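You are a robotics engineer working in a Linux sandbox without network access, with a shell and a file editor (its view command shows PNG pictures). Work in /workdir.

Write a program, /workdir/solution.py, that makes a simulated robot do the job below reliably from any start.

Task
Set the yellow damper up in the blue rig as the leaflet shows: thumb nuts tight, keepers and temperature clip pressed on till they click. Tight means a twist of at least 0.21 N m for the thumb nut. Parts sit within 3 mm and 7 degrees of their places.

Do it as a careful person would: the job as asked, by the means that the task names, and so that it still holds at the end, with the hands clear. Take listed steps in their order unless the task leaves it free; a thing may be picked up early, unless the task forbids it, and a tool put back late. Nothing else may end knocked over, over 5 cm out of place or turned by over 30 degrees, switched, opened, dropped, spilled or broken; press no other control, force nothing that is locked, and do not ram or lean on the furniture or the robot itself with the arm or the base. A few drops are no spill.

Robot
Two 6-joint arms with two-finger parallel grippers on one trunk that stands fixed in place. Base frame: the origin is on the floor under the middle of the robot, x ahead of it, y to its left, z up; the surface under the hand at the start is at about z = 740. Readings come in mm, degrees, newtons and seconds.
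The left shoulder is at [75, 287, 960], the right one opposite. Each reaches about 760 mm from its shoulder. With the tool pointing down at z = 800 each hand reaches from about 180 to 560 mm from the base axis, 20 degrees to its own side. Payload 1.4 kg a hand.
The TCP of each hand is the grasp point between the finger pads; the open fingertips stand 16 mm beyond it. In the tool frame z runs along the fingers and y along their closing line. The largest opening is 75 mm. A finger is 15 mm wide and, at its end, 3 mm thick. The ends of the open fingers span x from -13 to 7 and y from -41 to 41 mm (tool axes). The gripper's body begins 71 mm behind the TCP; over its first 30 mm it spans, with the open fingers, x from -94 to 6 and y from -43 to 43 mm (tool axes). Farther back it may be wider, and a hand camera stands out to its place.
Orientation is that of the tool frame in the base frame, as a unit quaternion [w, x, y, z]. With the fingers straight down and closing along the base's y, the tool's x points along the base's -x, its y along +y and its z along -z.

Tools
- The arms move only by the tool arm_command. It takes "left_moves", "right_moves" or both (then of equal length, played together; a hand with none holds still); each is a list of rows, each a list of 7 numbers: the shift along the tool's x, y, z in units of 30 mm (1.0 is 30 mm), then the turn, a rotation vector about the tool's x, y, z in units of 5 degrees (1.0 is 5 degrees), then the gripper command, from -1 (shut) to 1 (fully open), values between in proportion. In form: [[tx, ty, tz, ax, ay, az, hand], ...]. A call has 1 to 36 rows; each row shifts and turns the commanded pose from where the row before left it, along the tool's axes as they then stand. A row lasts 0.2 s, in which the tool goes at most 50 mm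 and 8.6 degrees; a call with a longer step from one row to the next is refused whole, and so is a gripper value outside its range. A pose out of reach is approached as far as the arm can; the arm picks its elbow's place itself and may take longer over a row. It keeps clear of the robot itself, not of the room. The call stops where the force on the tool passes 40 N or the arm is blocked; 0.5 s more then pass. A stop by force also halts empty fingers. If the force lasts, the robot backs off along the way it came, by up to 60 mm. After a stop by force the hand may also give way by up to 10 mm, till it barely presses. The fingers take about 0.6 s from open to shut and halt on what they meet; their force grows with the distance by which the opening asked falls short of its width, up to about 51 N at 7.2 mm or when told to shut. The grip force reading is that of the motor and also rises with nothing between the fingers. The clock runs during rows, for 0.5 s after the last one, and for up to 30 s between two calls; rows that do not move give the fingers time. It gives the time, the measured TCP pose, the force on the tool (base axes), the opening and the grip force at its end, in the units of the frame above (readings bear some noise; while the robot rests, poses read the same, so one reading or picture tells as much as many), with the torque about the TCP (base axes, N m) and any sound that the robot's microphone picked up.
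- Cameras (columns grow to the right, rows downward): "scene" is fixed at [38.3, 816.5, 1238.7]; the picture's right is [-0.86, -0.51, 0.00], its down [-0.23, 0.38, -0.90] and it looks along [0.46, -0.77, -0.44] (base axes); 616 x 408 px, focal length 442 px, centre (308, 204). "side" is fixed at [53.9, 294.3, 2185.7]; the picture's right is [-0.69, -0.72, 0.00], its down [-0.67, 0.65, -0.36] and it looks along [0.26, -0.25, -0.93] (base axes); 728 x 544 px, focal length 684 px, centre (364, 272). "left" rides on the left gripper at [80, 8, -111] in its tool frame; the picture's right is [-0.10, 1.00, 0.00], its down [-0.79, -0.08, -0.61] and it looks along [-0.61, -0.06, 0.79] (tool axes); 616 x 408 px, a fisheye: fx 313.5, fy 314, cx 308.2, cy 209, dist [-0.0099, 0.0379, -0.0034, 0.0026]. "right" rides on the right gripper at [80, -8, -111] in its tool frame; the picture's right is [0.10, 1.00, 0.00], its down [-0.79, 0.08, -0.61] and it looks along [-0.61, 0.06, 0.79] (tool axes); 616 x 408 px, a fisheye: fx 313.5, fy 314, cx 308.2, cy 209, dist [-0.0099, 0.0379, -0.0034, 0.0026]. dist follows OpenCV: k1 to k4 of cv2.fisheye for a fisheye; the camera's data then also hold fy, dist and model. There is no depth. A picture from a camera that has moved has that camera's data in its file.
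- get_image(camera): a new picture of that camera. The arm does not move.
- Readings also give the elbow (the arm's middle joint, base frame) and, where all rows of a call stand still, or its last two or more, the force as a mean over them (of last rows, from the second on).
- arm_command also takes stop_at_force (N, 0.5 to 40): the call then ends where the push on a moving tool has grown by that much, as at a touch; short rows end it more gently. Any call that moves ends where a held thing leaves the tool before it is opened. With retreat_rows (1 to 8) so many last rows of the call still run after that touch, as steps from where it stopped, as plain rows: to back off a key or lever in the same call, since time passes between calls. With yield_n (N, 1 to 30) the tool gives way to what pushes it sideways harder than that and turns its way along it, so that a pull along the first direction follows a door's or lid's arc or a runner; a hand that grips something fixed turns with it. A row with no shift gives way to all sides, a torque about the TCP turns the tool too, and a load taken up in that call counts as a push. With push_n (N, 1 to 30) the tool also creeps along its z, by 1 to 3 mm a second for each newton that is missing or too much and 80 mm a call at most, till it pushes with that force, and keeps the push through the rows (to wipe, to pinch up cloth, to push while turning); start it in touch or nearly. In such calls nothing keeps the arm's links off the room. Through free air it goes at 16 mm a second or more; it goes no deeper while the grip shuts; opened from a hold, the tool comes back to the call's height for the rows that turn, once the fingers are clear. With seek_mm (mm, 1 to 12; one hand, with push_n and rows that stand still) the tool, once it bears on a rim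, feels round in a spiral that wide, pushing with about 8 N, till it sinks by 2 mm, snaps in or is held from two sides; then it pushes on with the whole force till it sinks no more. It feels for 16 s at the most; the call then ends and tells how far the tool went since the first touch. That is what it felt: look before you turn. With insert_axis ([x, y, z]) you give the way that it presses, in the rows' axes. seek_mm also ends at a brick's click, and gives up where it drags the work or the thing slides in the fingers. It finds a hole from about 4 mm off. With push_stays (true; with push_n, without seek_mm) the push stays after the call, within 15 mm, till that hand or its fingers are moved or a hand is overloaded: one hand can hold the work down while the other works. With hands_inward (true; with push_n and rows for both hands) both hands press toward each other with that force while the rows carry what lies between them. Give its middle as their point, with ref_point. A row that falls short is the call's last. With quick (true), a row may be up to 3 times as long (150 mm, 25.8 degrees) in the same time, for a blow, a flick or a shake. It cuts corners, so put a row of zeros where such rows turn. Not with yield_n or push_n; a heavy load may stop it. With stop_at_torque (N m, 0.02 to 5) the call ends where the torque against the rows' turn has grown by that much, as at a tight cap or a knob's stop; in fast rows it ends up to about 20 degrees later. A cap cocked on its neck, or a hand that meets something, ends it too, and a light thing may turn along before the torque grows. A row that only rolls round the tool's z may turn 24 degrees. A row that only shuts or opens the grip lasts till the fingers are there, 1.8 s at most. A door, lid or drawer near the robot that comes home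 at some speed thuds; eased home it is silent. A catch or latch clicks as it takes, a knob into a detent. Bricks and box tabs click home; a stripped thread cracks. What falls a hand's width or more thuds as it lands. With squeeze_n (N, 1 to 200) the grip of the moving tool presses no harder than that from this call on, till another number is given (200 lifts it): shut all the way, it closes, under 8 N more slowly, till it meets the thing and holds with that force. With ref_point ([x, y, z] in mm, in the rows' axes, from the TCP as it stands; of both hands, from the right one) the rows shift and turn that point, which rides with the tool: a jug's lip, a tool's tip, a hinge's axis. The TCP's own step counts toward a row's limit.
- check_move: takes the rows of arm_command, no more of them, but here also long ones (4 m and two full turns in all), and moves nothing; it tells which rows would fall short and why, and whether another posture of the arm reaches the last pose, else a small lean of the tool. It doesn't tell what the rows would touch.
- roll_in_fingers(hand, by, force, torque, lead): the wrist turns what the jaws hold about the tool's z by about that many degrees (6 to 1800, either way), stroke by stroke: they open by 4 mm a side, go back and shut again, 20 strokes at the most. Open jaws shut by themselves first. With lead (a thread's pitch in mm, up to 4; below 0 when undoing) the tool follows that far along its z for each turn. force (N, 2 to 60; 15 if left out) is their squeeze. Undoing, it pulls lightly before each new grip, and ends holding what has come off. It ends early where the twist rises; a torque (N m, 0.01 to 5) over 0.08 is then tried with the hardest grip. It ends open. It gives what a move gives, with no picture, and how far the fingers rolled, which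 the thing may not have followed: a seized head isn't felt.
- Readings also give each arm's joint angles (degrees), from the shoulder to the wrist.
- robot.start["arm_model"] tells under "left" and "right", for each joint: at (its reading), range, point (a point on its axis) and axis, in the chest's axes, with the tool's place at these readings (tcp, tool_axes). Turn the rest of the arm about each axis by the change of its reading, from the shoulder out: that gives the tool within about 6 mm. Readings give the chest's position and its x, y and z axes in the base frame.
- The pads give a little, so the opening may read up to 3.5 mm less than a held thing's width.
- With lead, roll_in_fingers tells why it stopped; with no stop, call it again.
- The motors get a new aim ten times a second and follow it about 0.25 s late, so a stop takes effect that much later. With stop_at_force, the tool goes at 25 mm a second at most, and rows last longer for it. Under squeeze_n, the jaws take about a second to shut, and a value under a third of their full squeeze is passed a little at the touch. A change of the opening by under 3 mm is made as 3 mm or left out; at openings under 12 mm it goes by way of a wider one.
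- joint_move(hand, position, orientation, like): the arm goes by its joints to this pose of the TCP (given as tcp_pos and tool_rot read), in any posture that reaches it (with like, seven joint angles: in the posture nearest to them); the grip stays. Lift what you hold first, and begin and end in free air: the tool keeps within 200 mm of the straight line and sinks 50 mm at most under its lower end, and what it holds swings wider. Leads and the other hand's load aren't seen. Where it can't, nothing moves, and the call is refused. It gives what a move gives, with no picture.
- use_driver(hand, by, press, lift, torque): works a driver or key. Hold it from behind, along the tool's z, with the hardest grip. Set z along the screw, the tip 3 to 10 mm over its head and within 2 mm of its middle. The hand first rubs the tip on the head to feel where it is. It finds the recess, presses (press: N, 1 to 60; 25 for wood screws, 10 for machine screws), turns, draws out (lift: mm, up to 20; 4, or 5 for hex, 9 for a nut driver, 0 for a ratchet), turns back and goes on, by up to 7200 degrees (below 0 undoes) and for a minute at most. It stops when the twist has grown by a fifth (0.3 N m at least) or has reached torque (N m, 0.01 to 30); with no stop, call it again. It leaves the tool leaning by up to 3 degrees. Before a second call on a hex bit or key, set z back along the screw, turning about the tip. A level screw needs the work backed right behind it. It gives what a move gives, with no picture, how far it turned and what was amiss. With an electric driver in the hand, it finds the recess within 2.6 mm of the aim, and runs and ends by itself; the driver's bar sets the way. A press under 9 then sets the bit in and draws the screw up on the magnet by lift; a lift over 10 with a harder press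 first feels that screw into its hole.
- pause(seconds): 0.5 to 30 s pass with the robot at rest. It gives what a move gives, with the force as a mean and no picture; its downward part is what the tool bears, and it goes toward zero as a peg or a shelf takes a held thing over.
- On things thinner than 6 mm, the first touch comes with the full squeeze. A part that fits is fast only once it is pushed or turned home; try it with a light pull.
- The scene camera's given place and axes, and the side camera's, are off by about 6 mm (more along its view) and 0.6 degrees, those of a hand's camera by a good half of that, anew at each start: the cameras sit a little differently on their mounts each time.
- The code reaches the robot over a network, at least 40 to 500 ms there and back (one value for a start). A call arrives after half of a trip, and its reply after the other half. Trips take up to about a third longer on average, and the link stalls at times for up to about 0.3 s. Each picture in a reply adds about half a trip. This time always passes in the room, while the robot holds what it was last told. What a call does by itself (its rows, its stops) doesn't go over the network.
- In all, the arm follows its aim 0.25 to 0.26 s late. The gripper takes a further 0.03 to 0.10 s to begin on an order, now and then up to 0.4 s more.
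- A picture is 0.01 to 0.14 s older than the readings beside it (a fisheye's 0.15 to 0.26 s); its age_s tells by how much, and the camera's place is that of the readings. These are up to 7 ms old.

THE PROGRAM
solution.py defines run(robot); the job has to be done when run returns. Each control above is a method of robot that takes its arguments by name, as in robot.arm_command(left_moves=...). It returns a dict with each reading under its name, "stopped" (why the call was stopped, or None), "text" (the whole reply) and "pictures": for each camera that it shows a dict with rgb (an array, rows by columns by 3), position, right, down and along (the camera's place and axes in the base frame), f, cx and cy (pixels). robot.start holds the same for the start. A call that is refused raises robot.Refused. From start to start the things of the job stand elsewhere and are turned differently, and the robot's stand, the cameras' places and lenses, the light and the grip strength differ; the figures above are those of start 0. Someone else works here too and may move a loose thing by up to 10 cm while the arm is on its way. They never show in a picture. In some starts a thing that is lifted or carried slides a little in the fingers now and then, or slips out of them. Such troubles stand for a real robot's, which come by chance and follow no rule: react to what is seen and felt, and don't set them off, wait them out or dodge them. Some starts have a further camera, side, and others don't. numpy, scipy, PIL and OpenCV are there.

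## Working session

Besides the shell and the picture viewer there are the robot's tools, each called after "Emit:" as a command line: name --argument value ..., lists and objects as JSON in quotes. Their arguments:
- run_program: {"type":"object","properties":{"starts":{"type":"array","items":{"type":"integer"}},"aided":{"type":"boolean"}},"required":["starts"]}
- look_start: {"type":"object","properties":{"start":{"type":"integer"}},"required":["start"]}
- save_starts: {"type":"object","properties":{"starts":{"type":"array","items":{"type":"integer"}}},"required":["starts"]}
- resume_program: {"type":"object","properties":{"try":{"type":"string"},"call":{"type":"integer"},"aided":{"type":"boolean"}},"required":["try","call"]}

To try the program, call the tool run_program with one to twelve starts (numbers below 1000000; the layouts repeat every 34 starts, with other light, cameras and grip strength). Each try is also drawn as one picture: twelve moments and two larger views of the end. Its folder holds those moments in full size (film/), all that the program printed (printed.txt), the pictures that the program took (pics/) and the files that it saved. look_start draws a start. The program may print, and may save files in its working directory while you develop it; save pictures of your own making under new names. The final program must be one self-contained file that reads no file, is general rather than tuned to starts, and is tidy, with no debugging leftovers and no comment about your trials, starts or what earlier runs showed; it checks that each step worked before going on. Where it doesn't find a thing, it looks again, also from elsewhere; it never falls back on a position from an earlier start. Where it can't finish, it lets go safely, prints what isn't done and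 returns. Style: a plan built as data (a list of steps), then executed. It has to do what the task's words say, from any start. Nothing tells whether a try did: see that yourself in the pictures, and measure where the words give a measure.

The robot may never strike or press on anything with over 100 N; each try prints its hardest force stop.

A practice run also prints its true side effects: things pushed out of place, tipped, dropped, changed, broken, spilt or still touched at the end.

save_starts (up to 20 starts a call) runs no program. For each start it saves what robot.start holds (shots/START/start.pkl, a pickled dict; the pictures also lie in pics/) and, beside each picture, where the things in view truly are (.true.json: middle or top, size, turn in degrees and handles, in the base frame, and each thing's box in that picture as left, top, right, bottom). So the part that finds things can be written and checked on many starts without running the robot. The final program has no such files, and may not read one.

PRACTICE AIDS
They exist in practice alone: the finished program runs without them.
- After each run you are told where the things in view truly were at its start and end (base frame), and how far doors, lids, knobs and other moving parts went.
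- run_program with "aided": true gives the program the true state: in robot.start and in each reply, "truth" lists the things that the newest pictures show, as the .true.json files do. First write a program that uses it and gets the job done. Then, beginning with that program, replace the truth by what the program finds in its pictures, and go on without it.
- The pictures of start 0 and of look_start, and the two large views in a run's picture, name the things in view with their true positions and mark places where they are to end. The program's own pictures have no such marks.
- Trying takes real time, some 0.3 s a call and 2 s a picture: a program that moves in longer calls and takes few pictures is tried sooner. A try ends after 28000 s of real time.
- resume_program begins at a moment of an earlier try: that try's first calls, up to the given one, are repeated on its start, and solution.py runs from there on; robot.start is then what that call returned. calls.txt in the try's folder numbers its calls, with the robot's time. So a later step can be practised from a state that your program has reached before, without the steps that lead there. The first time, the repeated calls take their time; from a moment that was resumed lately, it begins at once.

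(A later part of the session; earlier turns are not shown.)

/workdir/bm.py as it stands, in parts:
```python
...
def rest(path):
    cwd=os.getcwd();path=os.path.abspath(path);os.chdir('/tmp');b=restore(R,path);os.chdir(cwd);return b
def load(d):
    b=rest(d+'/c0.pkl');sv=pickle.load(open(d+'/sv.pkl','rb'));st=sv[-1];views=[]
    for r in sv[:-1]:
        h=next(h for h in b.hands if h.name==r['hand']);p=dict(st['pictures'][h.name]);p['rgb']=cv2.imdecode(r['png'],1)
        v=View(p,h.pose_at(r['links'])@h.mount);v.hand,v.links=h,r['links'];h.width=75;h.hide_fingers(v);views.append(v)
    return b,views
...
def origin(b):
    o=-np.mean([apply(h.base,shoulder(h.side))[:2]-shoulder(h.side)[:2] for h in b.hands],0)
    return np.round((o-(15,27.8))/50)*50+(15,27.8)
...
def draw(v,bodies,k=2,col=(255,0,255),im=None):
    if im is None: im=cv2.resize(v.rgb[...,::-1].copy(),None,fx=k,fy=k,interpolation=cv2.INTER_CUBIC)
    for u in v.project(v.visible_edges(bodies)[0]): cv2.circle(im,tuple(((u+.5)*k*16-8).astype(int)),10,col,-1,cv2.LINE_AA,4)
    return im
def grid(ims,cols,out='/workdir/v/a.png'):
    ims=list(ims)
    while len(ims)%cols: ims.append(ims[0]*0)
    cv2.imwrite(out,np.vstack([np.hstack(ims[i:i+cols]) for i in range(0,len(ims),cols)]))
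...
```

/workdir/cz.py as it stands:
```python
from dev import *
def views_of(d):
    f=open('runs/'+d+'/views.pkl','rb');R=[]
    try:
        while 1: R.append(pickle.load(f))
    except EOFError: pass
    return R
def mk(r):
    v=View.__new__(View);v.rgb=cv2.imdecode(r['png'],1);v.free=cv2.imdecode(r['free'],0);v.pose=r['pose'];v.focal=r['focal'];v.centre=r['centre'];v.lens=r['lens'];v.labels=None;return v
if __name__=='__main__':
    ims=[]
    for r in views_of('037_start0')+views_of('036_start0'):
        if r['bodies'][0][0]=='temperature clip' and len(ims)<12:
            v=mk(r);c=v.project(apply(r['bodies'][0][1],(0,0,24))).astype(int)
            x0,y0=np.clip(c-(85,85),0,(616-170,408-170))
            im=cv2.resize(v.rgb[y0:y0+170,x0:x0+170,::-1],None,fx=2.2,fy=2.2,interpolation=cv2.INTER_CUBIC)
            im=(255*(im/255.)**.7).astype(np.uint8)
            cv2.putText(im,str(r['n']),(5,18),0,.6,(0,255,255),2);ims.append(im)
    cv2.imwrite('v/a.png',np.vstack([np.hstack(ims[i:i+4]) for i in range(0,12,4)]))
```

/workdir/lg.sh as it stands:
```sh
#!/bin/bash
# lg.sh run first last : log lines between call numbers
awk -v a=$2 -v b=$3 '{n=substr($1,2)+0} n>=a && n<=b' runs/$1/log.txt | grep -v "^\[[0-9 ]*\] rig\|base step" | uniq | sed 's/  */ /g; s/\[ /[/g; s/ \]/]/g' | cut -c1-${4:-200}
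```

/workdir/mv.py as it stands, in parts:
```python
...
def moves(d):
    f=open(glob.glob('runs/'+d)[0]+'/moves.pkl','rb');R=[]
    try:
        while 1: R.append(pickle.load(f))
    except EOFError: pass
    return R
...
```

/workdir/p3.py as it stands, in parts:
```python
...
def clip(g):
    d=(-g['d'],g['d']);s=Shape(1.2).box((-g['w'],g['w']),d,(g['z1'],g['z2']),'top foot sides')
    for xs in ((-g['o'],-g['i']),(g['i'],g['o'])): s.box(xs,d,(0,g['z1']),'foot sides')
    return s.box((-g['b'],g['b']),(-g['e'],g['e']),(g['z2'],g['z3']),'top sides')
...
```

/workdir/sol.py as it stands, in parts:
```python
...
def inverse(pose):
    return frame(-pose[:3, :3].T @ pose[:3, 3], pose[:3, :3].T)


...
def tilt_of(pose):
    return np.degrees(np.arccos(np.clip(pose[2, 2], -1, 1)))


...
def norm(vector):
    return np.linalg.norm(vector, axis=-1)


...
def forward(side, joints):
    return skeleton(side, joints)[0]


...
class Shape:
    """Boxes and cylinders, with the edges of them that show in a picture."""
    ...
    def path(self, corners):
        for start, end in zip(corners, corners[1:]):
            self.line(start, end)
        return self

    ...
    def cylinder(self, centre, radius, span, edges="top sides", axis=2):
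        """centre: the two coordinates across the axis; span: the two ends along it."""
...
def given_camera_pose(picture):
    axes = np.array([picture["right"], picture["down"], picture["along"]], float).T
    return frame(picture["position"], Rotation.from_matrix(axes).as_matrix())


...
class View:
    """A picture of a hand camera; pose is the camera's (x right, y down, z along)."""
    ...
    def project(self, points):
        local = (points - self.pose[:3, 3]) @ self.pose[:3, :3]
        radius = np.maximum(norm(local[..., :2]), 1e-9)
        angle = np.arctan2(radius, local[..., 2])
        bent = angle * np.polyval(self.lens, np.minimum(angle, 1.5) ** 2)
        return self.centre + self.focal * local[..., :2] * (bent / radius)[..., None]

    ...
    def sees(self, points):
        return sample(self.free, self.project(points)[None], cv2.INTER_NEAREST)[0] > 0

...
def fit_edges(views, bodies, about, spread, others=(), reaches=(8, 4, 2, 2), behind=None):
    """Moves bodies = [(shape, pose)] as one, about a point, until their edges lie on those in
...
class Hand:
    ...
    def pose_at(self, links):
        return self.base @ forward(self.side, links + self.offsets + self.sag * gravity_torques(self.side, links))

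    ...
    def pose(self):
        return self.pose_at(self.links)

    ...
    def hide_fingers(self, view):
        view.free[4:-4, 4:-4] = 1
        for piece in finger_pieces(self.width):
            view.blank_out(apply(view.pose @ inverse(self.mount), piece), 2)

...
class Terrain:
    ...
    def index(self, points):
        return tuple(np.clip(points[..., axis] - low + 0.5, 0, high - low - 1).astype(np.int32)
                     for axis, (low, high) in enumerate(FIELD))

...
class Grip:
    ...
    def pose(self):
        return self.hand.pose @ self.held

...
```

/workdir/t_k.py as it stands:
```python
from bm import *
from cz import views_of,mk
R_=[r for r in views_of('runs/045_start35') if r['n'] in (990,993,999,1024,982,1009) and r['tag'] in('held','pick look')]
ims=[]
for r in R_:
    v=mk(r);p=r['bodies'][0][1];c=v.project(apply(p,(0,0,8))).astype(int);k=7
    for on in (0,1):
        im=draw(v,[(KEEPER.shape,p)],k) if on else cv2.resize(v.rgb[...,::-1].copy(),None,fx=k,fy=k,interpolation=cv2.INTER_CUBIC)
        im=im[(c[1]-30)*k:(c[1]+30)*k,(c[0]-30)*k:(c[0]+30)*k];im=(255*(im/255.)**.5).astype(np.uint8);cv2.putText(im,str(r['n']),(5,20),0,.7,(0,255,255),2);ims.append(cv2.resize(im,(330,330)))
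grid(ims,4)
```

```bash
cd /workdir; sed -i "s#views_of('runs/045_start35')#views_of('045_start35')#" t_k.py; python t_k.py; ./lg.sh 045_start35 975 1085 | cut -c1-200; cat t_held.py; cat bm.py
```

```text
[975 2057] after step [0.03 -0.34 -0.45 0.34 0.02 -0.05] sup 0.64 n 568 [0.64, 0.64, 0.64, 0.44, 0.39, 0.33, 0.29]
[975 2057] there 0.64 0.25 0.95
[975 2057] STEP 11 ok cpu 3.60 [([349.0, 169.0, 778.0], -90.0, 0, [770.0, 786.0])]
[975 2057] checkpoint c12
[975 2057] == keeper on the left stud left 17.84 16 True 0.00 pitch -15.00 at [0. 0. 11.] [-195.11 181.94 0.]
[982 2080] pick look step [0.56 -0.02 0.07 -0. 0. 0.] sup 0.59 n 87
[985 2087] shut 14.00 16 [-0.56 -0.14 -0.08 0.14 0.14 -0.2]
[990 2099] held step [0. 0.12 0.13 -0.26 -0.06 0.] sup 0.47 n 36
[993 2103] held step [0.46 -1.08 3.54 -0.84 -0.26 -0.] sup 0.59 n 33
[993 2103] SETBACK it has slid too far in the fingers
[999 2118] held step [0.04 -0.01 -0.03 -0.1 -0.14 -0.] sup 0.63 n 34
[1002 2125] dip [-0.13 0.49 0.] [3.29 -0.02 0.1 0.03] -> [4.52 2.15 1.96] [1.8 -4.6 18.3]
[1005 2130] == keeper on the left stud left 17.74 16 True 0.00 pitch -15.00 at [0. 0. 11.] [-191.04 183.82 0.07]
[1009 2139] pick look step [1.06 -0.73 0.06 0. 0. -0.] sup 0.76 n 87
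[1013 2148] shut 14.20 16 [-1.34 -0.79 -0.88 -0.01 0.02 0.17]
[1018 2157] held step [0.3 -1.03 3.3 -0.16 -0.05 -0.] sup 0.48 n 34
[1018 2157] SETBACK it has slid too far in the fingers
[1024 2168] held step [0.01 -0.09 0.02 0.09 -0.1 -0.] sup 0.76 n 33
[1032 2184] dip [0.49 -0.27 0.] [3.42 -0.22 0.47 -0.71] -> [3.66 1.33 2.88] [3. 1.7 16.1]
[1035 2190] == keeper on the left stud left 17.70 16 True 0.00 pitch -15.00 at [-0. 0. 11.] [-186.31 184.42 0.12]
[1039 2198] pick look step [0.79 0.02 0.14 0. 0. 0.] sup 0.66 n 87
[1042 2204] shut 14.60 16 [0.86 -0.91 0.12 -0.02 -0.06 -0.05]
[1047 2216] held step [-0.09 0.46 0.25 -0.2 -0.05 0.] sup 0.47 n 39
[1050 2220] held step [0.28 -0.6 3.56 0.03 0.05 0.] sup 0.55 n 38
[1050 2220] SETBACK it has slid too far in the fingers
[1056 2234] held step [-0.04 0.03 -0.04 0. 0.04 -0.] sup 0.63 n 37
[1059 2240] dip [-0.9 -0.46 0.] [4.73 -0.18 -0.21 0.13] -> [4.49 0.21 2.6] [2.8 -1. 16.1]
[1062 2245] == keeper on the left stud left 13.39 16 True 0.00 pitch -5.00 at [0. 0. 9.5] [-181.6 184.88 0.26]
[1066 2253] pick look step [1.56 -0.41 0.28 0. 0. 0.] sup 0.68 n 88
[1071 2263] shut 14.60 16 [-0.27 0.09 0.1 -0.06 -0.13 0.2]
[1076 2271] held step [-0.13 -0.05 0.03 0.18 0.06 -0.] sup 0.58 n 39
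[1080 2277] held step [-0.07 0.02 0. 0.26 0.07 -0.] sup 0.42 n 40
from bm import *
from cz import views_of,mk
d=sys.argv[1];a,b_=int(sys.argv[2]),int(sys.argv[3]);o=None
b=rest(sys.argv[4]);o=np.r_[origin(b),740]
R_=views_of(d);rig=frame()
for i,r in enumerate(R_):
    if a<=r['n']<=b_ and r['tag']=='held':
        k,p=r['bodies'][0];rig=R_[i+1]['bodies'][0][1] if R_[i+1]['tag']=='rig' else frame();p=inverse(rig)@p
        c=apply(p,MID[k])+o;T=[t for t in r['truth'] if t['name']==TRUE[k]];t=min(T,key=lambda t:norm(c-t['centre']))
        base=R_[i+2]['bodies'][0] if R_[i+2]['tag']=='base' else None
        bt=[t for t in r['truth'] if base and t['name']==TRUE[base[0]]]
        print(r['n'],'est',c,'true',t['centre'],'tilt est',tilt_of(p).round(1),'true',t['tilt'],'| base est',base and apply(inverse(rig)@base[1],MID[base[0]])+o,base and yaw_of(inverse(rig)@base[1]).round(1),[(t['centre'],t['yaw']+90) for t in bt])
import os,sys,glob,json
os.environ['OMP_NUM_THREADS']='1'
from dev import *
import dev
class R: start={};Refused=Exception
MID={'load cell':(0,31,35.5),'crosshead':(0,-12.5,35.5),'damper':(0,0,18),'spacer':(0,0,6),'bush':(0,0,13.5),'washer':(0,0,1.5),'weight':(0,0,7),'sensor':(0,0,8),'saddle':(0,0,22.5),'thumb nut':(0,0,8),'keeper':(0,0,7.5)}
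sol.note=lambda *a:None
def rest(path):
    cwd=os.getcwd();path=os.path.abspath(path);os.chdir('/tmp');b=restore(R,path);os.chdir(cwd);return b
def load(d):
    b=rest(d+'/c0.pkl');sv=pickle.load(open(d+'/sv.pkl','rb'));st=sv[-1];views=[]
    for r in sv[:-1]:
        h=next(h for h in b.hands if h.name==r['hand']);p=dict(st['pictures'][h.name]);p['rgb']=cv2.imdecode(r['png'],1)
        v=View(p,h.pose_at(r['links'])@h.mount);v.hand,v.links=h,r['links'];h.width=75;h.hide_fingers(v);views.append(v)
    return b,views
def truth(s):
    T={}
    for f in glob.glob(f'/workdir/shots/{s%34}/pics/*.true.json'):
        for t in json.load(open(f))['things']: T[(t['name'],tuple(t['centre']))]=t
    return list(T.values())
def start_of(d): return int(d.rstrip('/').split('start')[-1])
def origin(b):
    o=-np.mean([apply(h.base,shoulder(h.side))[:2]-shoulder(h.side)[:2] for h in b.hands],0)
    return np.round((o-(15,27.8))/50)*50+(15,27.8)
def errors(b,s):
    o=np.r_[origin(b),740];out=[]
    for t in truth(s):
        k=next(k for k,n in TRUE.items() if n==t['name']);c=[x for x in b.loose if x.kind.name==k]
        if not c: out.append((k,999,0));continue
        x=min(c,key=lambda x:norm(apply(x.pose,MID[k])+o-t['centre']))
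        out.append((k,norm((apply(x.pose,MID[k])+o-t['centre'])),wrap(yaw_of(x.pose)-t['yaw']-90,360/x.kind.symmetry)*(x.kind.symmetry<5)))
    return out
def mosaic(views,area=((-300,400),(-600,600)),z=5,cell=1.0):
    P=cells(np.array(area),z,cell);acc=np.zeros(P.shape);W=np.zeros(P.shape[:2])
    for v in views:
        px=v.project(P);t=v.pose[:3,3]-P;w=(300**2*t[...,2]/norm(t)**3)**6*sample(v.free,px,cv2.INTER_NEAREST)
        acc+=sample(v.rgb,px)*w[...,None];W+=w
    return (acc/(W[...,None]+1e-30)).astype(np.uint8)[...,::-1].copy()
def overlay(b,views,area=((-300,400),(-600,600)),cell=1.0):
    im=mosaic(views,area,5,cell)
    for t in b.loose+b.placed:
        for p in apply(t.pose,t.kind.shape.points[::2]):
            cv2.circle(im,(int((p[1]-area[1][0])/cell),int((p[0]-area[0][0])/cell)),0,(255,0,255))
    return im[::-1,::-1].copy()
def draw(v,bodies,k=2,col=(255,0,255),im=None):
    if im is None: im=cv2.resize(v.rgb[...,::-1].copy(),None,fx=k,fy=k,interpolation=cv2.INTER_CUBIC)
    for u in v.project(v.visible_edges(bodies)[0]): cv2.circle(im,tuple(((u+.5)*k*16-8).astype(int)),10,col,-1,cv2.LINE_AA,4)
    return im
def grid(ims,cols,out='/workdir/v/a.png'):
    ims=list(ims)
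    while len(ims)%cols: ims.append(ims[0]*0)
    cv2.imwrite(out,np.vstack([np.hstack(ims[i:i+cols]) for i in range(0,len(ims),cols)]))
def report(b,d):
    e=errors(b,start_of(d))
    print(d,origin(b),'missing',[k.name for k in b.missing()],'bad',[(k,round(x,1),round(y)) for k,x,y in e if x>2.5 or abs(y)>2],'leaflet',[(t.pose[:2,3].round(),round(yaw_of(t.pose))) for t in b.loose if t.kind is LEAFLET],flush=True)
if __name__=='__main__':
    for d in sorted(sum([glob.glob('runs/'+a) for a in sys.argv[2:]],[]),key=start_of):
        if sys.argv[1]=='saved': b=rest(d+'/c0.pkl')
        else: b,views=load(d);b.loose=[];b.take_stock(views,TOP)
        report(b,d)
```

View /workdir/v/a.png

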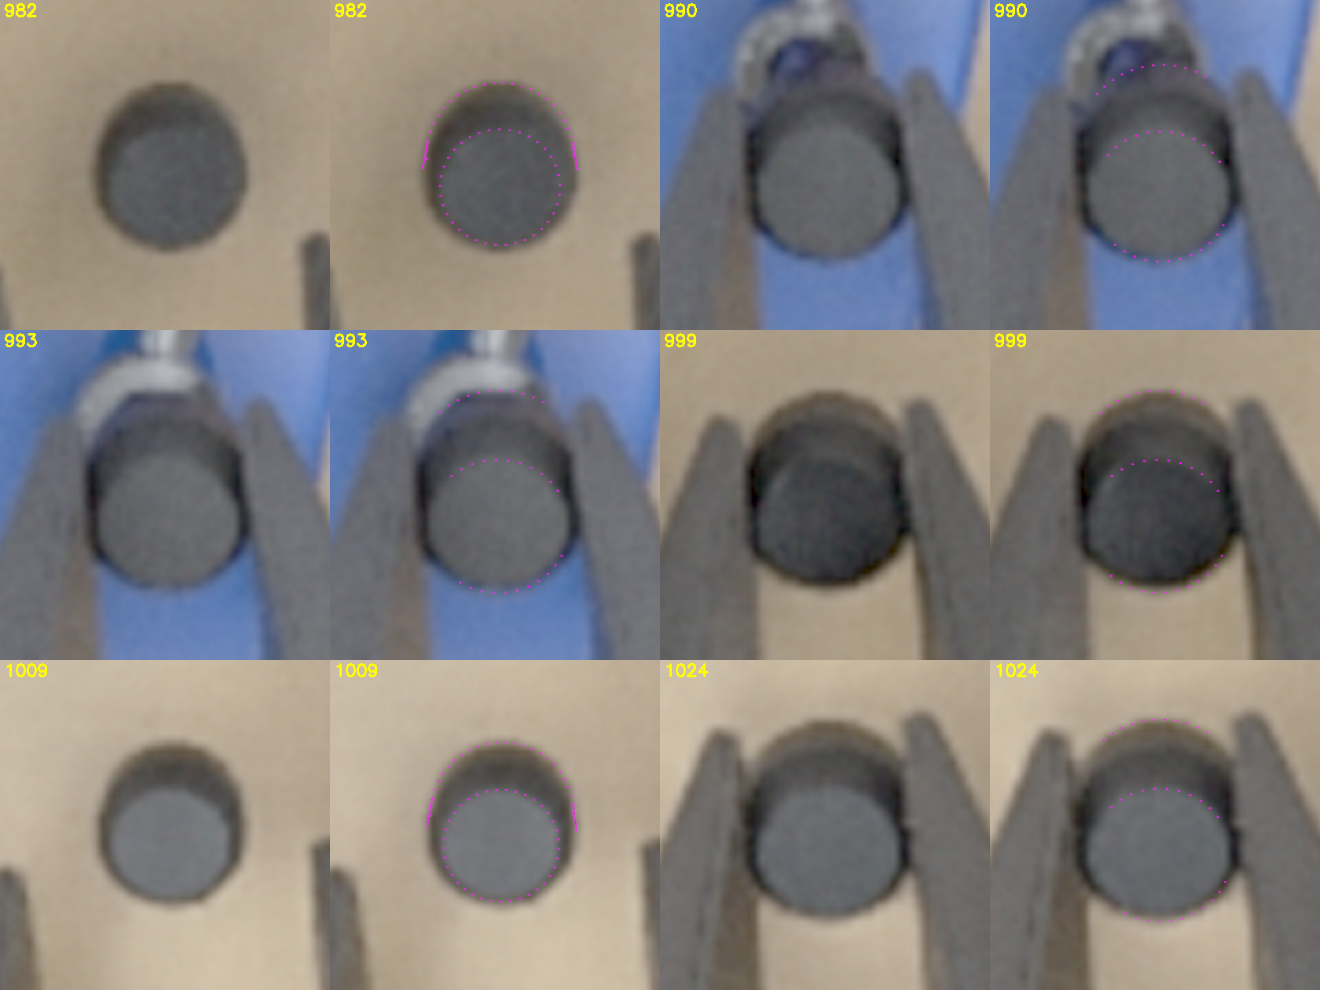

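```bash
cd /workdir; cat > t_k2.py <<'E'
from bm import *
from cz import views_of,mk
import collections
ds=[os.path.basename(d) for d in sorted(glob.glob('runs/04[35]_*'))]
S=collections.defaultdict(list);K=[]
for d in ds:
    for r in views_of(d):
        if r['tag'] in('held','pick look'):
            S[r['tag'],r['bodies'][0][0]].append((r['support'],d,r['n']))
            if r['bodies'][0][0]=='keeper' and r['tag']=='pick look' and r['support']>.4 and tilt_of(r['bodies'][0][1])<5: K.append(r)
for k,v in sorted(S.items()):
    v.sort();print(k,len(v),'med %.2f'%v[len(v)//2][0],[('%.2f'%s,d[2:3]+':'+d[9:],n) for s,d,n in v[:5]])
V=[(mk(r),r['bodies'][0][1]) for r in K[:50]]
for R0,top,h,foot in [(7.8,5.9,14.7,.5),(7.8,6.2,14.7,.5),(7.8,6.5,14.7,.5),(7.8,6.8,14.7,.5),(7.8,7.1,14.7,.5),(7.8,6.5,15,.5),(7.9,6.5,15,.5),(7.7,6.5,15,.5),(7.8,6.5,15,1.),(7.8,6.5,15,0),(7.8,6.5,14.3,.5)]:
    s=Shape(1.0).cylinder((0,0),R0,(foot,13),"foot sides").cylinder((0,0),top,(13,h),"top")
    F=[fit_edges([v],[(s,p)],p[:3,3],(1,1,.01,0,0,0),(),(3,2,2)) for v,p in V]
    G_=[fit_edges([v],[(s,p)],p[:3,3],(3,3,4,0,0,0),(),(3,2,2)) for v,p in V]
    print(R0,top,h,foot,'sup %.3f'%np.mean([f.support for f in F]),'free z %.2f +- %.2f'%(np.mean([f.step[2] for f in G_]),np.std([f.step[2] for f in G_])))
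E
python t_k2.py
```

```text
('held', 'bush') 106 med 0.64 [('0.44', '5:35', 473), ('0.51', '5:44', 374), ('0.55', '3:54', 391), ('0.55', '5:35', 508), ('0.55', '3:54', 388)]
('held', 'crosshead') 62 med 0.77 [('0.64', '3:55', 189), ('0.65', '5:42', 130), ('0.66', '5:38', 162), ('0.67', '3:52', 191), ('0.68', '5:45', 203)]
('held', 'damper') 94 med 0.52 [('0.31', '3:55', 313), ('0.33', '3:55', 302), ('0.36', '3:50', 306), ('0.36', '3:59', 396), ('0.40', '3:50', 366)]
('held', 'keeper') 103 med 0.65 [('0.42', '3:54', 967), ('0.42', '5:35', 1080), ('0.43', '3:53', 912), ('0.43', '5:37', 944), ('0.45', '3:36', 965)]
('held', 'load cell') 75 med 0.64 [('0.04', '5:40', 150), ('0.04', '5:40', 165), ('0.06', '5:40', 137), ('0.06', '5:40', 127), ('0.09', '5:40', 118)]
('held', 'saddle') 33 med 0.54 [('0.44', '3:59', 1210), ('0.46', '3:50', 904), ('0.47', '5:44', 1115), ('0.47', '5:38', 1080), ('0.47', '5:38', 1083)]
('held', 'sensor') 63 med 0.52 [('0.29', '5:63', 1033), ('0.32', '5:63', 1011), ('0.33', '5:63', 991), ('0.33', '5:63', 1044), ('0.33', '5:63', 1000)]
('held', 'spacer') 95 med 0.71 [('0.49', '3:50', 174), ('0.50', '3:50', 171), ('0.54', '5:35', 281), ('0.56', '5:35', 284), ('0.58', '3:54', 246)]
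('held', 'temperature clip') 72 med 0.64 [('0.45', '3:49', 1295), ('0.46', '3:53', 955), ('0.47', '3:56', 970), ('0.47', '3:59', 1166), ('0.48', '3:52', 1004)]
('held', 'thumb nut') 76 med 0.56 [('0.41', '3:54', 567), ('0.41', '3:59', 597), ('0.42', '5:38', 574), ('0.43', '3:54', 564), ('0.44', '3:50', 470)]
('held', 'washer') 96 med 0.58 [('0.28', '3:46', 474), ('0.30', '3:46', 482), ('0.32', '3:46', 489), ('0.34', '3:46', 502), ('0.35', '3:49', 646)]
('held', 'weight') 72 med 0.63 [('0.53', '3:49', 1375), ('0.54', '3:50', 981), ('0.55', '5:45', 991), ('0.56', '3:59', 1267), ('0.56', '5:42', 1031)]
('pick look', 'bush') 51 med 0.58 [('0.10', '3:49', 496), ('0.46', '3:54', 380), ('0.48', '3:58', 412), ('0.49', '5:35', 484), ('0.49', '5:63', 431)]
('pick look', 'crosshead') 30 med 0.70 [('0.60', '5:39', 180), ('0.61', '5:41', 125), ('0.62', '5:35', 135), ('0.62', '3:50', 127), ('0.63', '5:38', 179)]
('pick look', 'damper') 51 med 0.61 [('0.44', '3:55', 331), ('0.44', '3:36', 254), ('0.47', '5:43', 230), ('0.48', '3:49', 366), ('0.49', '3:55', 293)]
('pick look', 'keeper') 51 med 0.73 [('0.01', '3:53', 878), ('0.10', '5:37', 912), ('0.40', '3:36', 1101), ('0.51', '3:36', 1122), ('0.56', '3:54', 1002)]
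('pick look', 'load cell') 35 med 0.58 [('0.01', '3:59', 88), ('0.04', '5:40', 177), ('0.46', '5:38', 88), ('0.49', '3:36', 88), ('0.50', '5:37', 88)]
('pick look', 'saddle') 18 med 0.62 [('0.55', '5:37', 1061), ('0.55', '5:44', 1105), ('0.57', '5:38', 1067), ('0.58', '3:54', 1115), ('0.59', '3:50', 894)]
('pick look', 'sensor') 29 med 0.66 [('0.29', '5:63', 1239), ('0.33', '5:63', 1291), ('0.35', '5:63', 1271), ('0.40', '5:63', 963), ('0.47', '5:63', 1142)]
('pick look', 'spacer') 57 med 0.71 [('0.00', '5:39', 254), ('0.01', '5:45', 313), ('0.04', '5:41', 215), ('0.04', '5:41', 315), ('0.04', '5:41', 275)]
('pick look', 'temperature clip') 50 med 0.55 [('0.10', '5:44', 974), ('0.44', '3:59', 1158), ('0.47', '3:49', 1259), ('0.47', '5:39', 1635), ('0.47', '3:54', 1074)]
('pick look', 'thumb nut') 49 med 0.50 [('0.15', '3:66', 739), ('0.20', '3:66', 751), ('0.21', '3:66', 727), ('0.23', '3:66', 715), ('0.25', '3:66', 703)]
('pick look', 'washer') 41 med 0.47 [('0.21', '3:36', 452), ('0.23', '3:46', 465), ('0.26', '3:50', 390), ('0.26', '3:66', 507), ('0.27', '3:54', 484)]
('pick look', 'weight') 39 med 0.67 [('0.00', '3:36', 687), ('0.00', '3:36', 699), ('0.00', '3:36', 711), ('0.00', '3:36', 723), ('0.00', '3:52', 1152)]
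7.8 5.9 14.7 0.5 sup 0.702 free z -0.00 +- 0.83
7.8 6.2 14.7 0.5 sup 0.695 free z -0.43 +- 0.87
7.8 6.5 14.7 0.5 sup 0.646 free z -0.97 +- 0.84
7.8 6.8 14.7 0.5 sup 0.592 free z -1.46 +- 0.83
7.8 7.1 14.7 0.5 sup 0.552 free z -1.82 +- 0.90
7.8 6.5 15 0.5 sup 0.627 free z -1.06 +- 0.80
7.9 6.5 15 0.5 sup 0.616 free z -1.57 +- 0.84
7.7 6.5 15 0.5 sup 0.631 free z -0.61 +- 0.83
7.8 6.5 15 1.0 sup 0.644 free z -1.15 +- 0.85
7.8 6.5 15 0 sup 0.614 free z -0.58 +- 0.72
7.8 6.5 14.3 0.5 sup 0.666 free z -0.51 +- 0.82
```

```bash
cd /workdir; ls runs/045_start39/pics | sed -n '1,6p;200,204p'; ls runs/045_start39/pics | wc -l; head -3 runs/045_start39/calls.txt; for s in 39 45 43 62 63 40; do echo == $s; grep -n "again\|forced drop\|closer\|found\|left the tool\|slipped" runs/045_start$s/log.txt | cut -c1-260 | sed 's/\[<sol.View.*//' | head -7; done
```

```text
000_left.json
000_left.png
000_right.json
000_right.png
000_scene.json
000_scene.png
1286_left.png
1293_right.json
1293_right.png
1297_right.json
1297_right.png
644
1 0.9 s joint_move
2 6.2 s arm_command
3 7.2 s joint_move
== 39
67:[270 516] again spacer [(array([ -41.72, -431.6 ,    7.05]), 0)] [([514.0, 124.0, 786.0], 7.0, 0, [780.0, 792.0]), ([473.0, -454.0, 746.0], -61.0, 0, [740.0, 752.0])]
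144:[438 817] SETBACK forced drop
151:[470 875] closer [-26.55 203.04  16.04] 0.00 
158:[546 1018] again washer [(array([-93.55, 292.04,  21.04]), 0)] [([436.0, 313.0, 749.0], -110.0, 0, [748.0, 751.0]), ([422.0, 270.0, 760.0], -90.0, 0, [759.0, 762.0])]
181:[675 1258] closer [  40.81 -220.65   16.04] 0.00 
189:[761 1420] closer [-26.84 201.95  16.04] 0.00 
204:[837 1555] closer [35.06  3.43 16.04] 0.00 []
== 45
10:[101 215] SETBACK stopped in row 9 (left hand): the held thing left the tool; the commanded pose is now the measured one
13:[133 268] closer [143.89 315.76  12.84] 0.00 
22:[133 268] found [143.94 315.15  12.84] 0.00 0.76
23:[133 268] again load cell [(array([143.94, 315.15,  12.84]), 0)] [([608.0, 342.0, 775.0], -159.0, 0, [740.0, 811.0])]
83:[329 628] again spacer [(array([-216.04, -283.75,    7.05]), 0)] [([464.0, 175.0, 786.0], -23.0, 0, [780.0, 792.0]), ([249.0, -256.0, 746.0], -88.0, 0, [740.0, 752.0])]
202:[616 1160] SETBACK forced drop
210:[649 1223] closer [ 93.63 188.53   2.04] 0.00 
== 43
70:[237 455] SETBACK forced drop
75:[274 535] closer [-108.19  -38.67   19.71] 0.00 
81:[274 535] found [-109.36  -38.79   19.71] 0.00 0.76
82:[274 535] again damper [(array([-109.36,  -38.79,   19.71]), 0)] [([356.0, -28.0, 758.0], -88.0, 30, [733.0, 782.0])]
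== 62
24:[149 296] SETBACK forced drop
29:[181 357] closer [   6.21 -364.41   13.19] 0.00 
37:[181 357] found [   5.38 -364.71   13.19] 0.00 0.82
38:[181 357] again crosshead [(array([   5.38, -364.71,   13.19]), 0)] [([521.0, -287.0, 775.0], 155.0, 0, [740.0, 811.0])]
326:[976 1877] SETBACK forced drop
329:[1012 1962] closer [  17.62 -152.43   21.96] 0.00 
341:[1101 2132] closer [  38.19 -199.73   21.96] 0.00 
== 63
10:[96 238] SETBACK stopped (left hand): the held thing left the tool; the commanded pose is now the measured one
13:[128 302] closer [102.64 340.77  12.84] 0.00 
22:[128 302] found [103.07 340.47  12.84] 0.00 0.87
23:[128 302] again load cell [(array([103.07, 340.47,  12.84]), 0)] [([566.0, 368.0, 775.0], -178.0, 0, [740.0, 811.0])]
138:[360 798] SETBACK forced drop
145:[400 896] closer [  77.87 -105.8    13.21] 78.00 
150:[400 896] found [  76.71 -106.09   13.21] 78.00 0.96
== 40
27:[269 490] again load cell [] [([467.0, 419.0, 758.0], 89.0, 90, [740.0, 776.0])]
```

```bash
cd /workdir; cat > fv.py <<'E'
from bm import *
def moves(d):
    f=open('runs/'+d+'/moves.pkl','rb');R_=[]
    try:
        while 1: R_.append(pickle.load(f))
    except EOFError: pass
    return R_
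def pics(b,d,n0,n1):
    M=moves(d);out=[]
    for f in sorted(glob.glob('runs/'+d+'/pics/*.png'),key=lambda f:int(os.path.basename(f).split('_')[0])):
        n,name=os.path.basename(f)[:-4].split('_');n=int(n)
        if not n0<=n<=n1 or name not in('left','right'): continue
        h=next(h for h in b.hands if h.name==name);m=[m for m in M if m['n']<=n and m['hand']==name][-1]
        j=json.load(open(f[:-4]+'.json'));p=dict(rgb=cv2.imread(f)[...,::-1],**{k:j[k] for k in('f','fy','cx','cy','dist')})
        links=np.clip(m['q0'],m['q1']-PLAY,m['q1']+PLAY)
        v=View(p,h.pose_at(links)@h.mount);v.hand,v.links,v.n=h,links,n;h.width=m['w'];h.hide_fingers(v);out.append(v)
    return out
def crop(v,point,bodies=(),half=60,k=3):
    c=v.project(np.array(point,float)).astype(int);x0,y0=np.clip(c-half,0,(616-2*half,408-2*half))
    im=draw(v,bodies,k) if len(bodies) else cv2.resize(v.rgb[...,::-1].copy(),None,fx=k,fy=k,interpolation=cv2.INTER_CUBIC)
    im=im[y0*k:(y0+2*half)*k,x0*k:(x0+2*half)*k].copy();cv2.putText(im,str(v.n),(5,20),0,.7,(0,255,255),2);return im
E
cat runs/045_start39/pics/1293_right.json; ls runs/045_start39/*.pkl; cat > t_f.py <<'E'
from fv import *
ims=[]
for d,c,n0,n1,P in (('045_start39',7,438,546,(436,313,749)),('045_start45',8,616,700,None),('045_start62',15,976,1100,None),('045_start43',4,237,274,(356,-28,758))):
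    b=rest('runs/%s/c%d.pkl'%(d,c));o=np.r_[origin(b),740];V=pics(b,d,n0,n1)
    print(d,o,[v.n for v in V]);os.system("grep again runs/%s/log.txt | tail -1"%d)
E
python t_f.py
```

```text
{"position": [561.3, -226.0, 981.3], "right": [-0.8977, -0.4383, 0.0433], "down": [-0.4064, 0.8621, 0.3025], "along": [-0.1699, 0.254, -0.9522], "f": 313.5, "cx": 308.2, "cy": 209.0, "fy": 314.0, "dist": [-0.0099, 0.0379, -0.0034, 0.0026], "model": "fisheye", "age_s": 0.173}runs/045_start39/c0.pkl
runs/045_start39/c1.pkl
runs/045_start39/c10.pkl
runs/045_start39/c12.pkl
runs/045_start39/c13.pkl
runs/045_start39/c14.pkl
runs/045_start39/c15.pkl
runs/045_start39/c16.pkl
runs/045_start39/c17.pkl
runs/045_start39/c18.pkl
runs/045_start39/c2.pkl
runs/045_start39/c3.pkl
runs/045_start39/c4.pkl
runs/045_start39/c5.pkl
runs/045_start39/c6.pkl
runs/045_start39/c7.pkl
runs/045_start39/c8.pkl
runs/045_start39/c9.pkl
runs/045_start39/moves.pkl
runs/045_start39/sv.pkl
runs/045_start39/views.pkl
[1602 3045] again keeper [(array([-147.55, -198.87,    5.36]), 0)] [([449.0, 70.0, 790.0], 113.0, 0, [782.0, 797.0])]
[649 1223] again washer [(array([ 92.66, 188.71,   2.04]), 0)] [([464.0, 174.0, 821.0], -105.0, 0, [820.0, 823.0]), ([558.0, 216.0, 741.0], -107.0, 0, [740.0, 743.0])]
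[1101 2132] again saddle [] [([621.0, 64.0, 760.0], 2.0, 142, [714.0, 806.0])]
[274 535] again damper [(array([-109.36,  -38.79,   19.71]), 0)] [([356.0, -28.0, 758.0], -88.0, 30, [733.0, 782.0])]
045_start39 [515.  -22.2 740. ] [443, 450, 461, 466, 475, 481, 498, 502, 506, 510, 514, 519, 523, 529, 533, 537, 542, 546]
045_start45 [465.   27.8 740. ] [621, 629, 635, 654, 658, 682, 686, 690, 694, 698]
045_start62 [515.   77.8 740. ] [986, 1003, 1006, 1014, 1025, 1031, 1051, 1055, 1061, 1065, 1071, 1075, 1079, 1083, 1087, 1091, 1095, 1100]
045_start43 [465.   27.8 740. ] [239, 243, 263, 270]
```

```bash
cd /workdir; cat > t_f.py <<'E'
from fv import *
ims=[]
for d,c,n0,n1,P in (('045_start39',7,438,546,(436,313,749)),('045_start45',8,616,660,(558,216,741)),('045_start62',15,976,1100,(621,64,760)),('045_start43',4,237,274,(356,-28,758))):
    b=rest('runs/%s/c%d.pkl'%(d,c));o=np.r_[origin(b),740];V=pics(b,d,n0,n1);P=np.array(P)-o
    V=[v for v in V if v.sees(P[None])[0]];V.sort(key=lambda v:norm(v.pose[:3,3]-P))
    print(d,P,[(v.n,round(norm(v.pose[:3,3]-P))) for v in V[:4]])
    big=d[-2:] in('62','43')
    ims+=[crop(v,P,(),150 if big else 75,1 if big else 2) for v in (V*2)[:4]]
grid(ims,4)
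E
python t_f.py
```

```text
045_start39 [-79.  335.2   9. ] [(443, 223), (519, 366), (481, 479), (498, 479)]
045_start45 [ 93.  188.2   1. ] [(621, 266), (635, 293)]
045_start62 [106.  -13.8  20. ] [(1091, 293), (1095, 344), (1061, 375), (1100, 387)]
045_start43 [-109.   -55.8   18. ] [(270, 284)]
```

View /workdir/v/a.png

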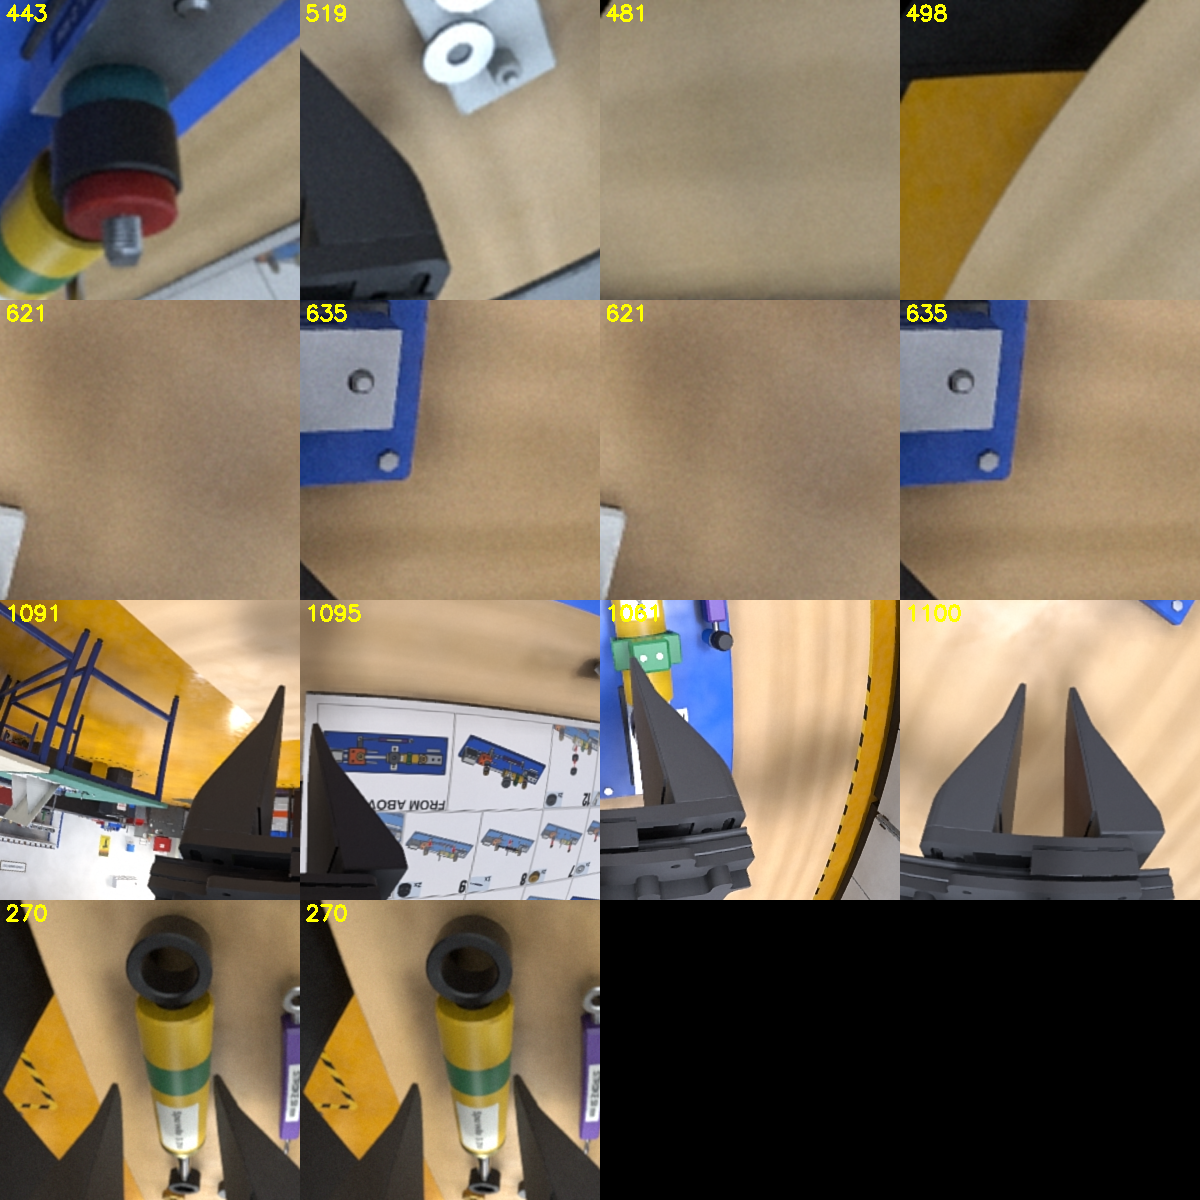

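```bash
cd /workdir; python - <<'E'
s=open('fv.py').read()
a=s.index('def pics');b=s.index('def crop')
s=s[:a]+'''def pics(b,d,n0,n1):
    M=moves(d);out=[];st=pickle.load(open('runs/'+d+'/sv.pkl','rb'))[-1];mount={}
    for h in b.hands:
        mount[h.name]=inverse(forward(h.side,np.delete(st[h.name+'_joint angles'],2)))@given_camera_pose(st['pictures'][h.name])
    for f in sorted(glob.glob('runs/'+d+'/pics/*.png'),key=lambda f:int(os.path.basename(f).split('_')[0])):
        n,name=os.path.basename(f)[:-4].split('_');n=int(n)
        if not n0-250<=n<=n1+250 or name not in('left','right'): continue
        h=next(h for h in b.hands if h.name==name);j=json.load(open(f[:-4]+'.json'));C=given_camera_pose(j)
        MM=[m for m in M if m['hand']==name and abs(m['n']-n)<300]
        P=forward(h.side,np.array([m['q1'] for m in MM]))@mount[name]
        e=norm(P[:,:3,3]-C[:3,3])+100*norm(P[:,:3,2]-C[:3,2])+np.abs([m['n']-n for m in MM])/300;m=MM[e.argmin()]
        if not n0<=m['n']<=n1 or e.min()>8: continue
        p=dict(rgb=cv2.imread(f)[...,::-1],**{k:j[k] for k in('f','fy','cx','cy','dist')})
        links=np.clip(m['q0'],m['q1']-PLAY,m['q1']+PLAY)
        v=View(p,h.pose_at(links)@h.mount);v.hand,v.links,v.n,v.file=h,links,m['n'],n;h.width=m['w'];h.hide_fingers(v);out.append(v)
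    return out
'''+s[b:]
open('fv.py','w').write(s)
E
python t_f.py
```

```text
045_start39 [-79.  335.2   9. ] [(456, 240), (444, 250), (452, 252), (528, 252)]
045_start45 [ 93.  188.2   1. ] [(638, 162), (642, 186), (647, 187), (630, 230)]
045_start62 [106.  -13.8  20. ] [(1052, 189), (1046, 222), (992, 288), (1091, 293)]
045_start43 [-109.   -55.8   18. ] [(245, 244), (268, 284), (263, 290), (272, 293)]
```

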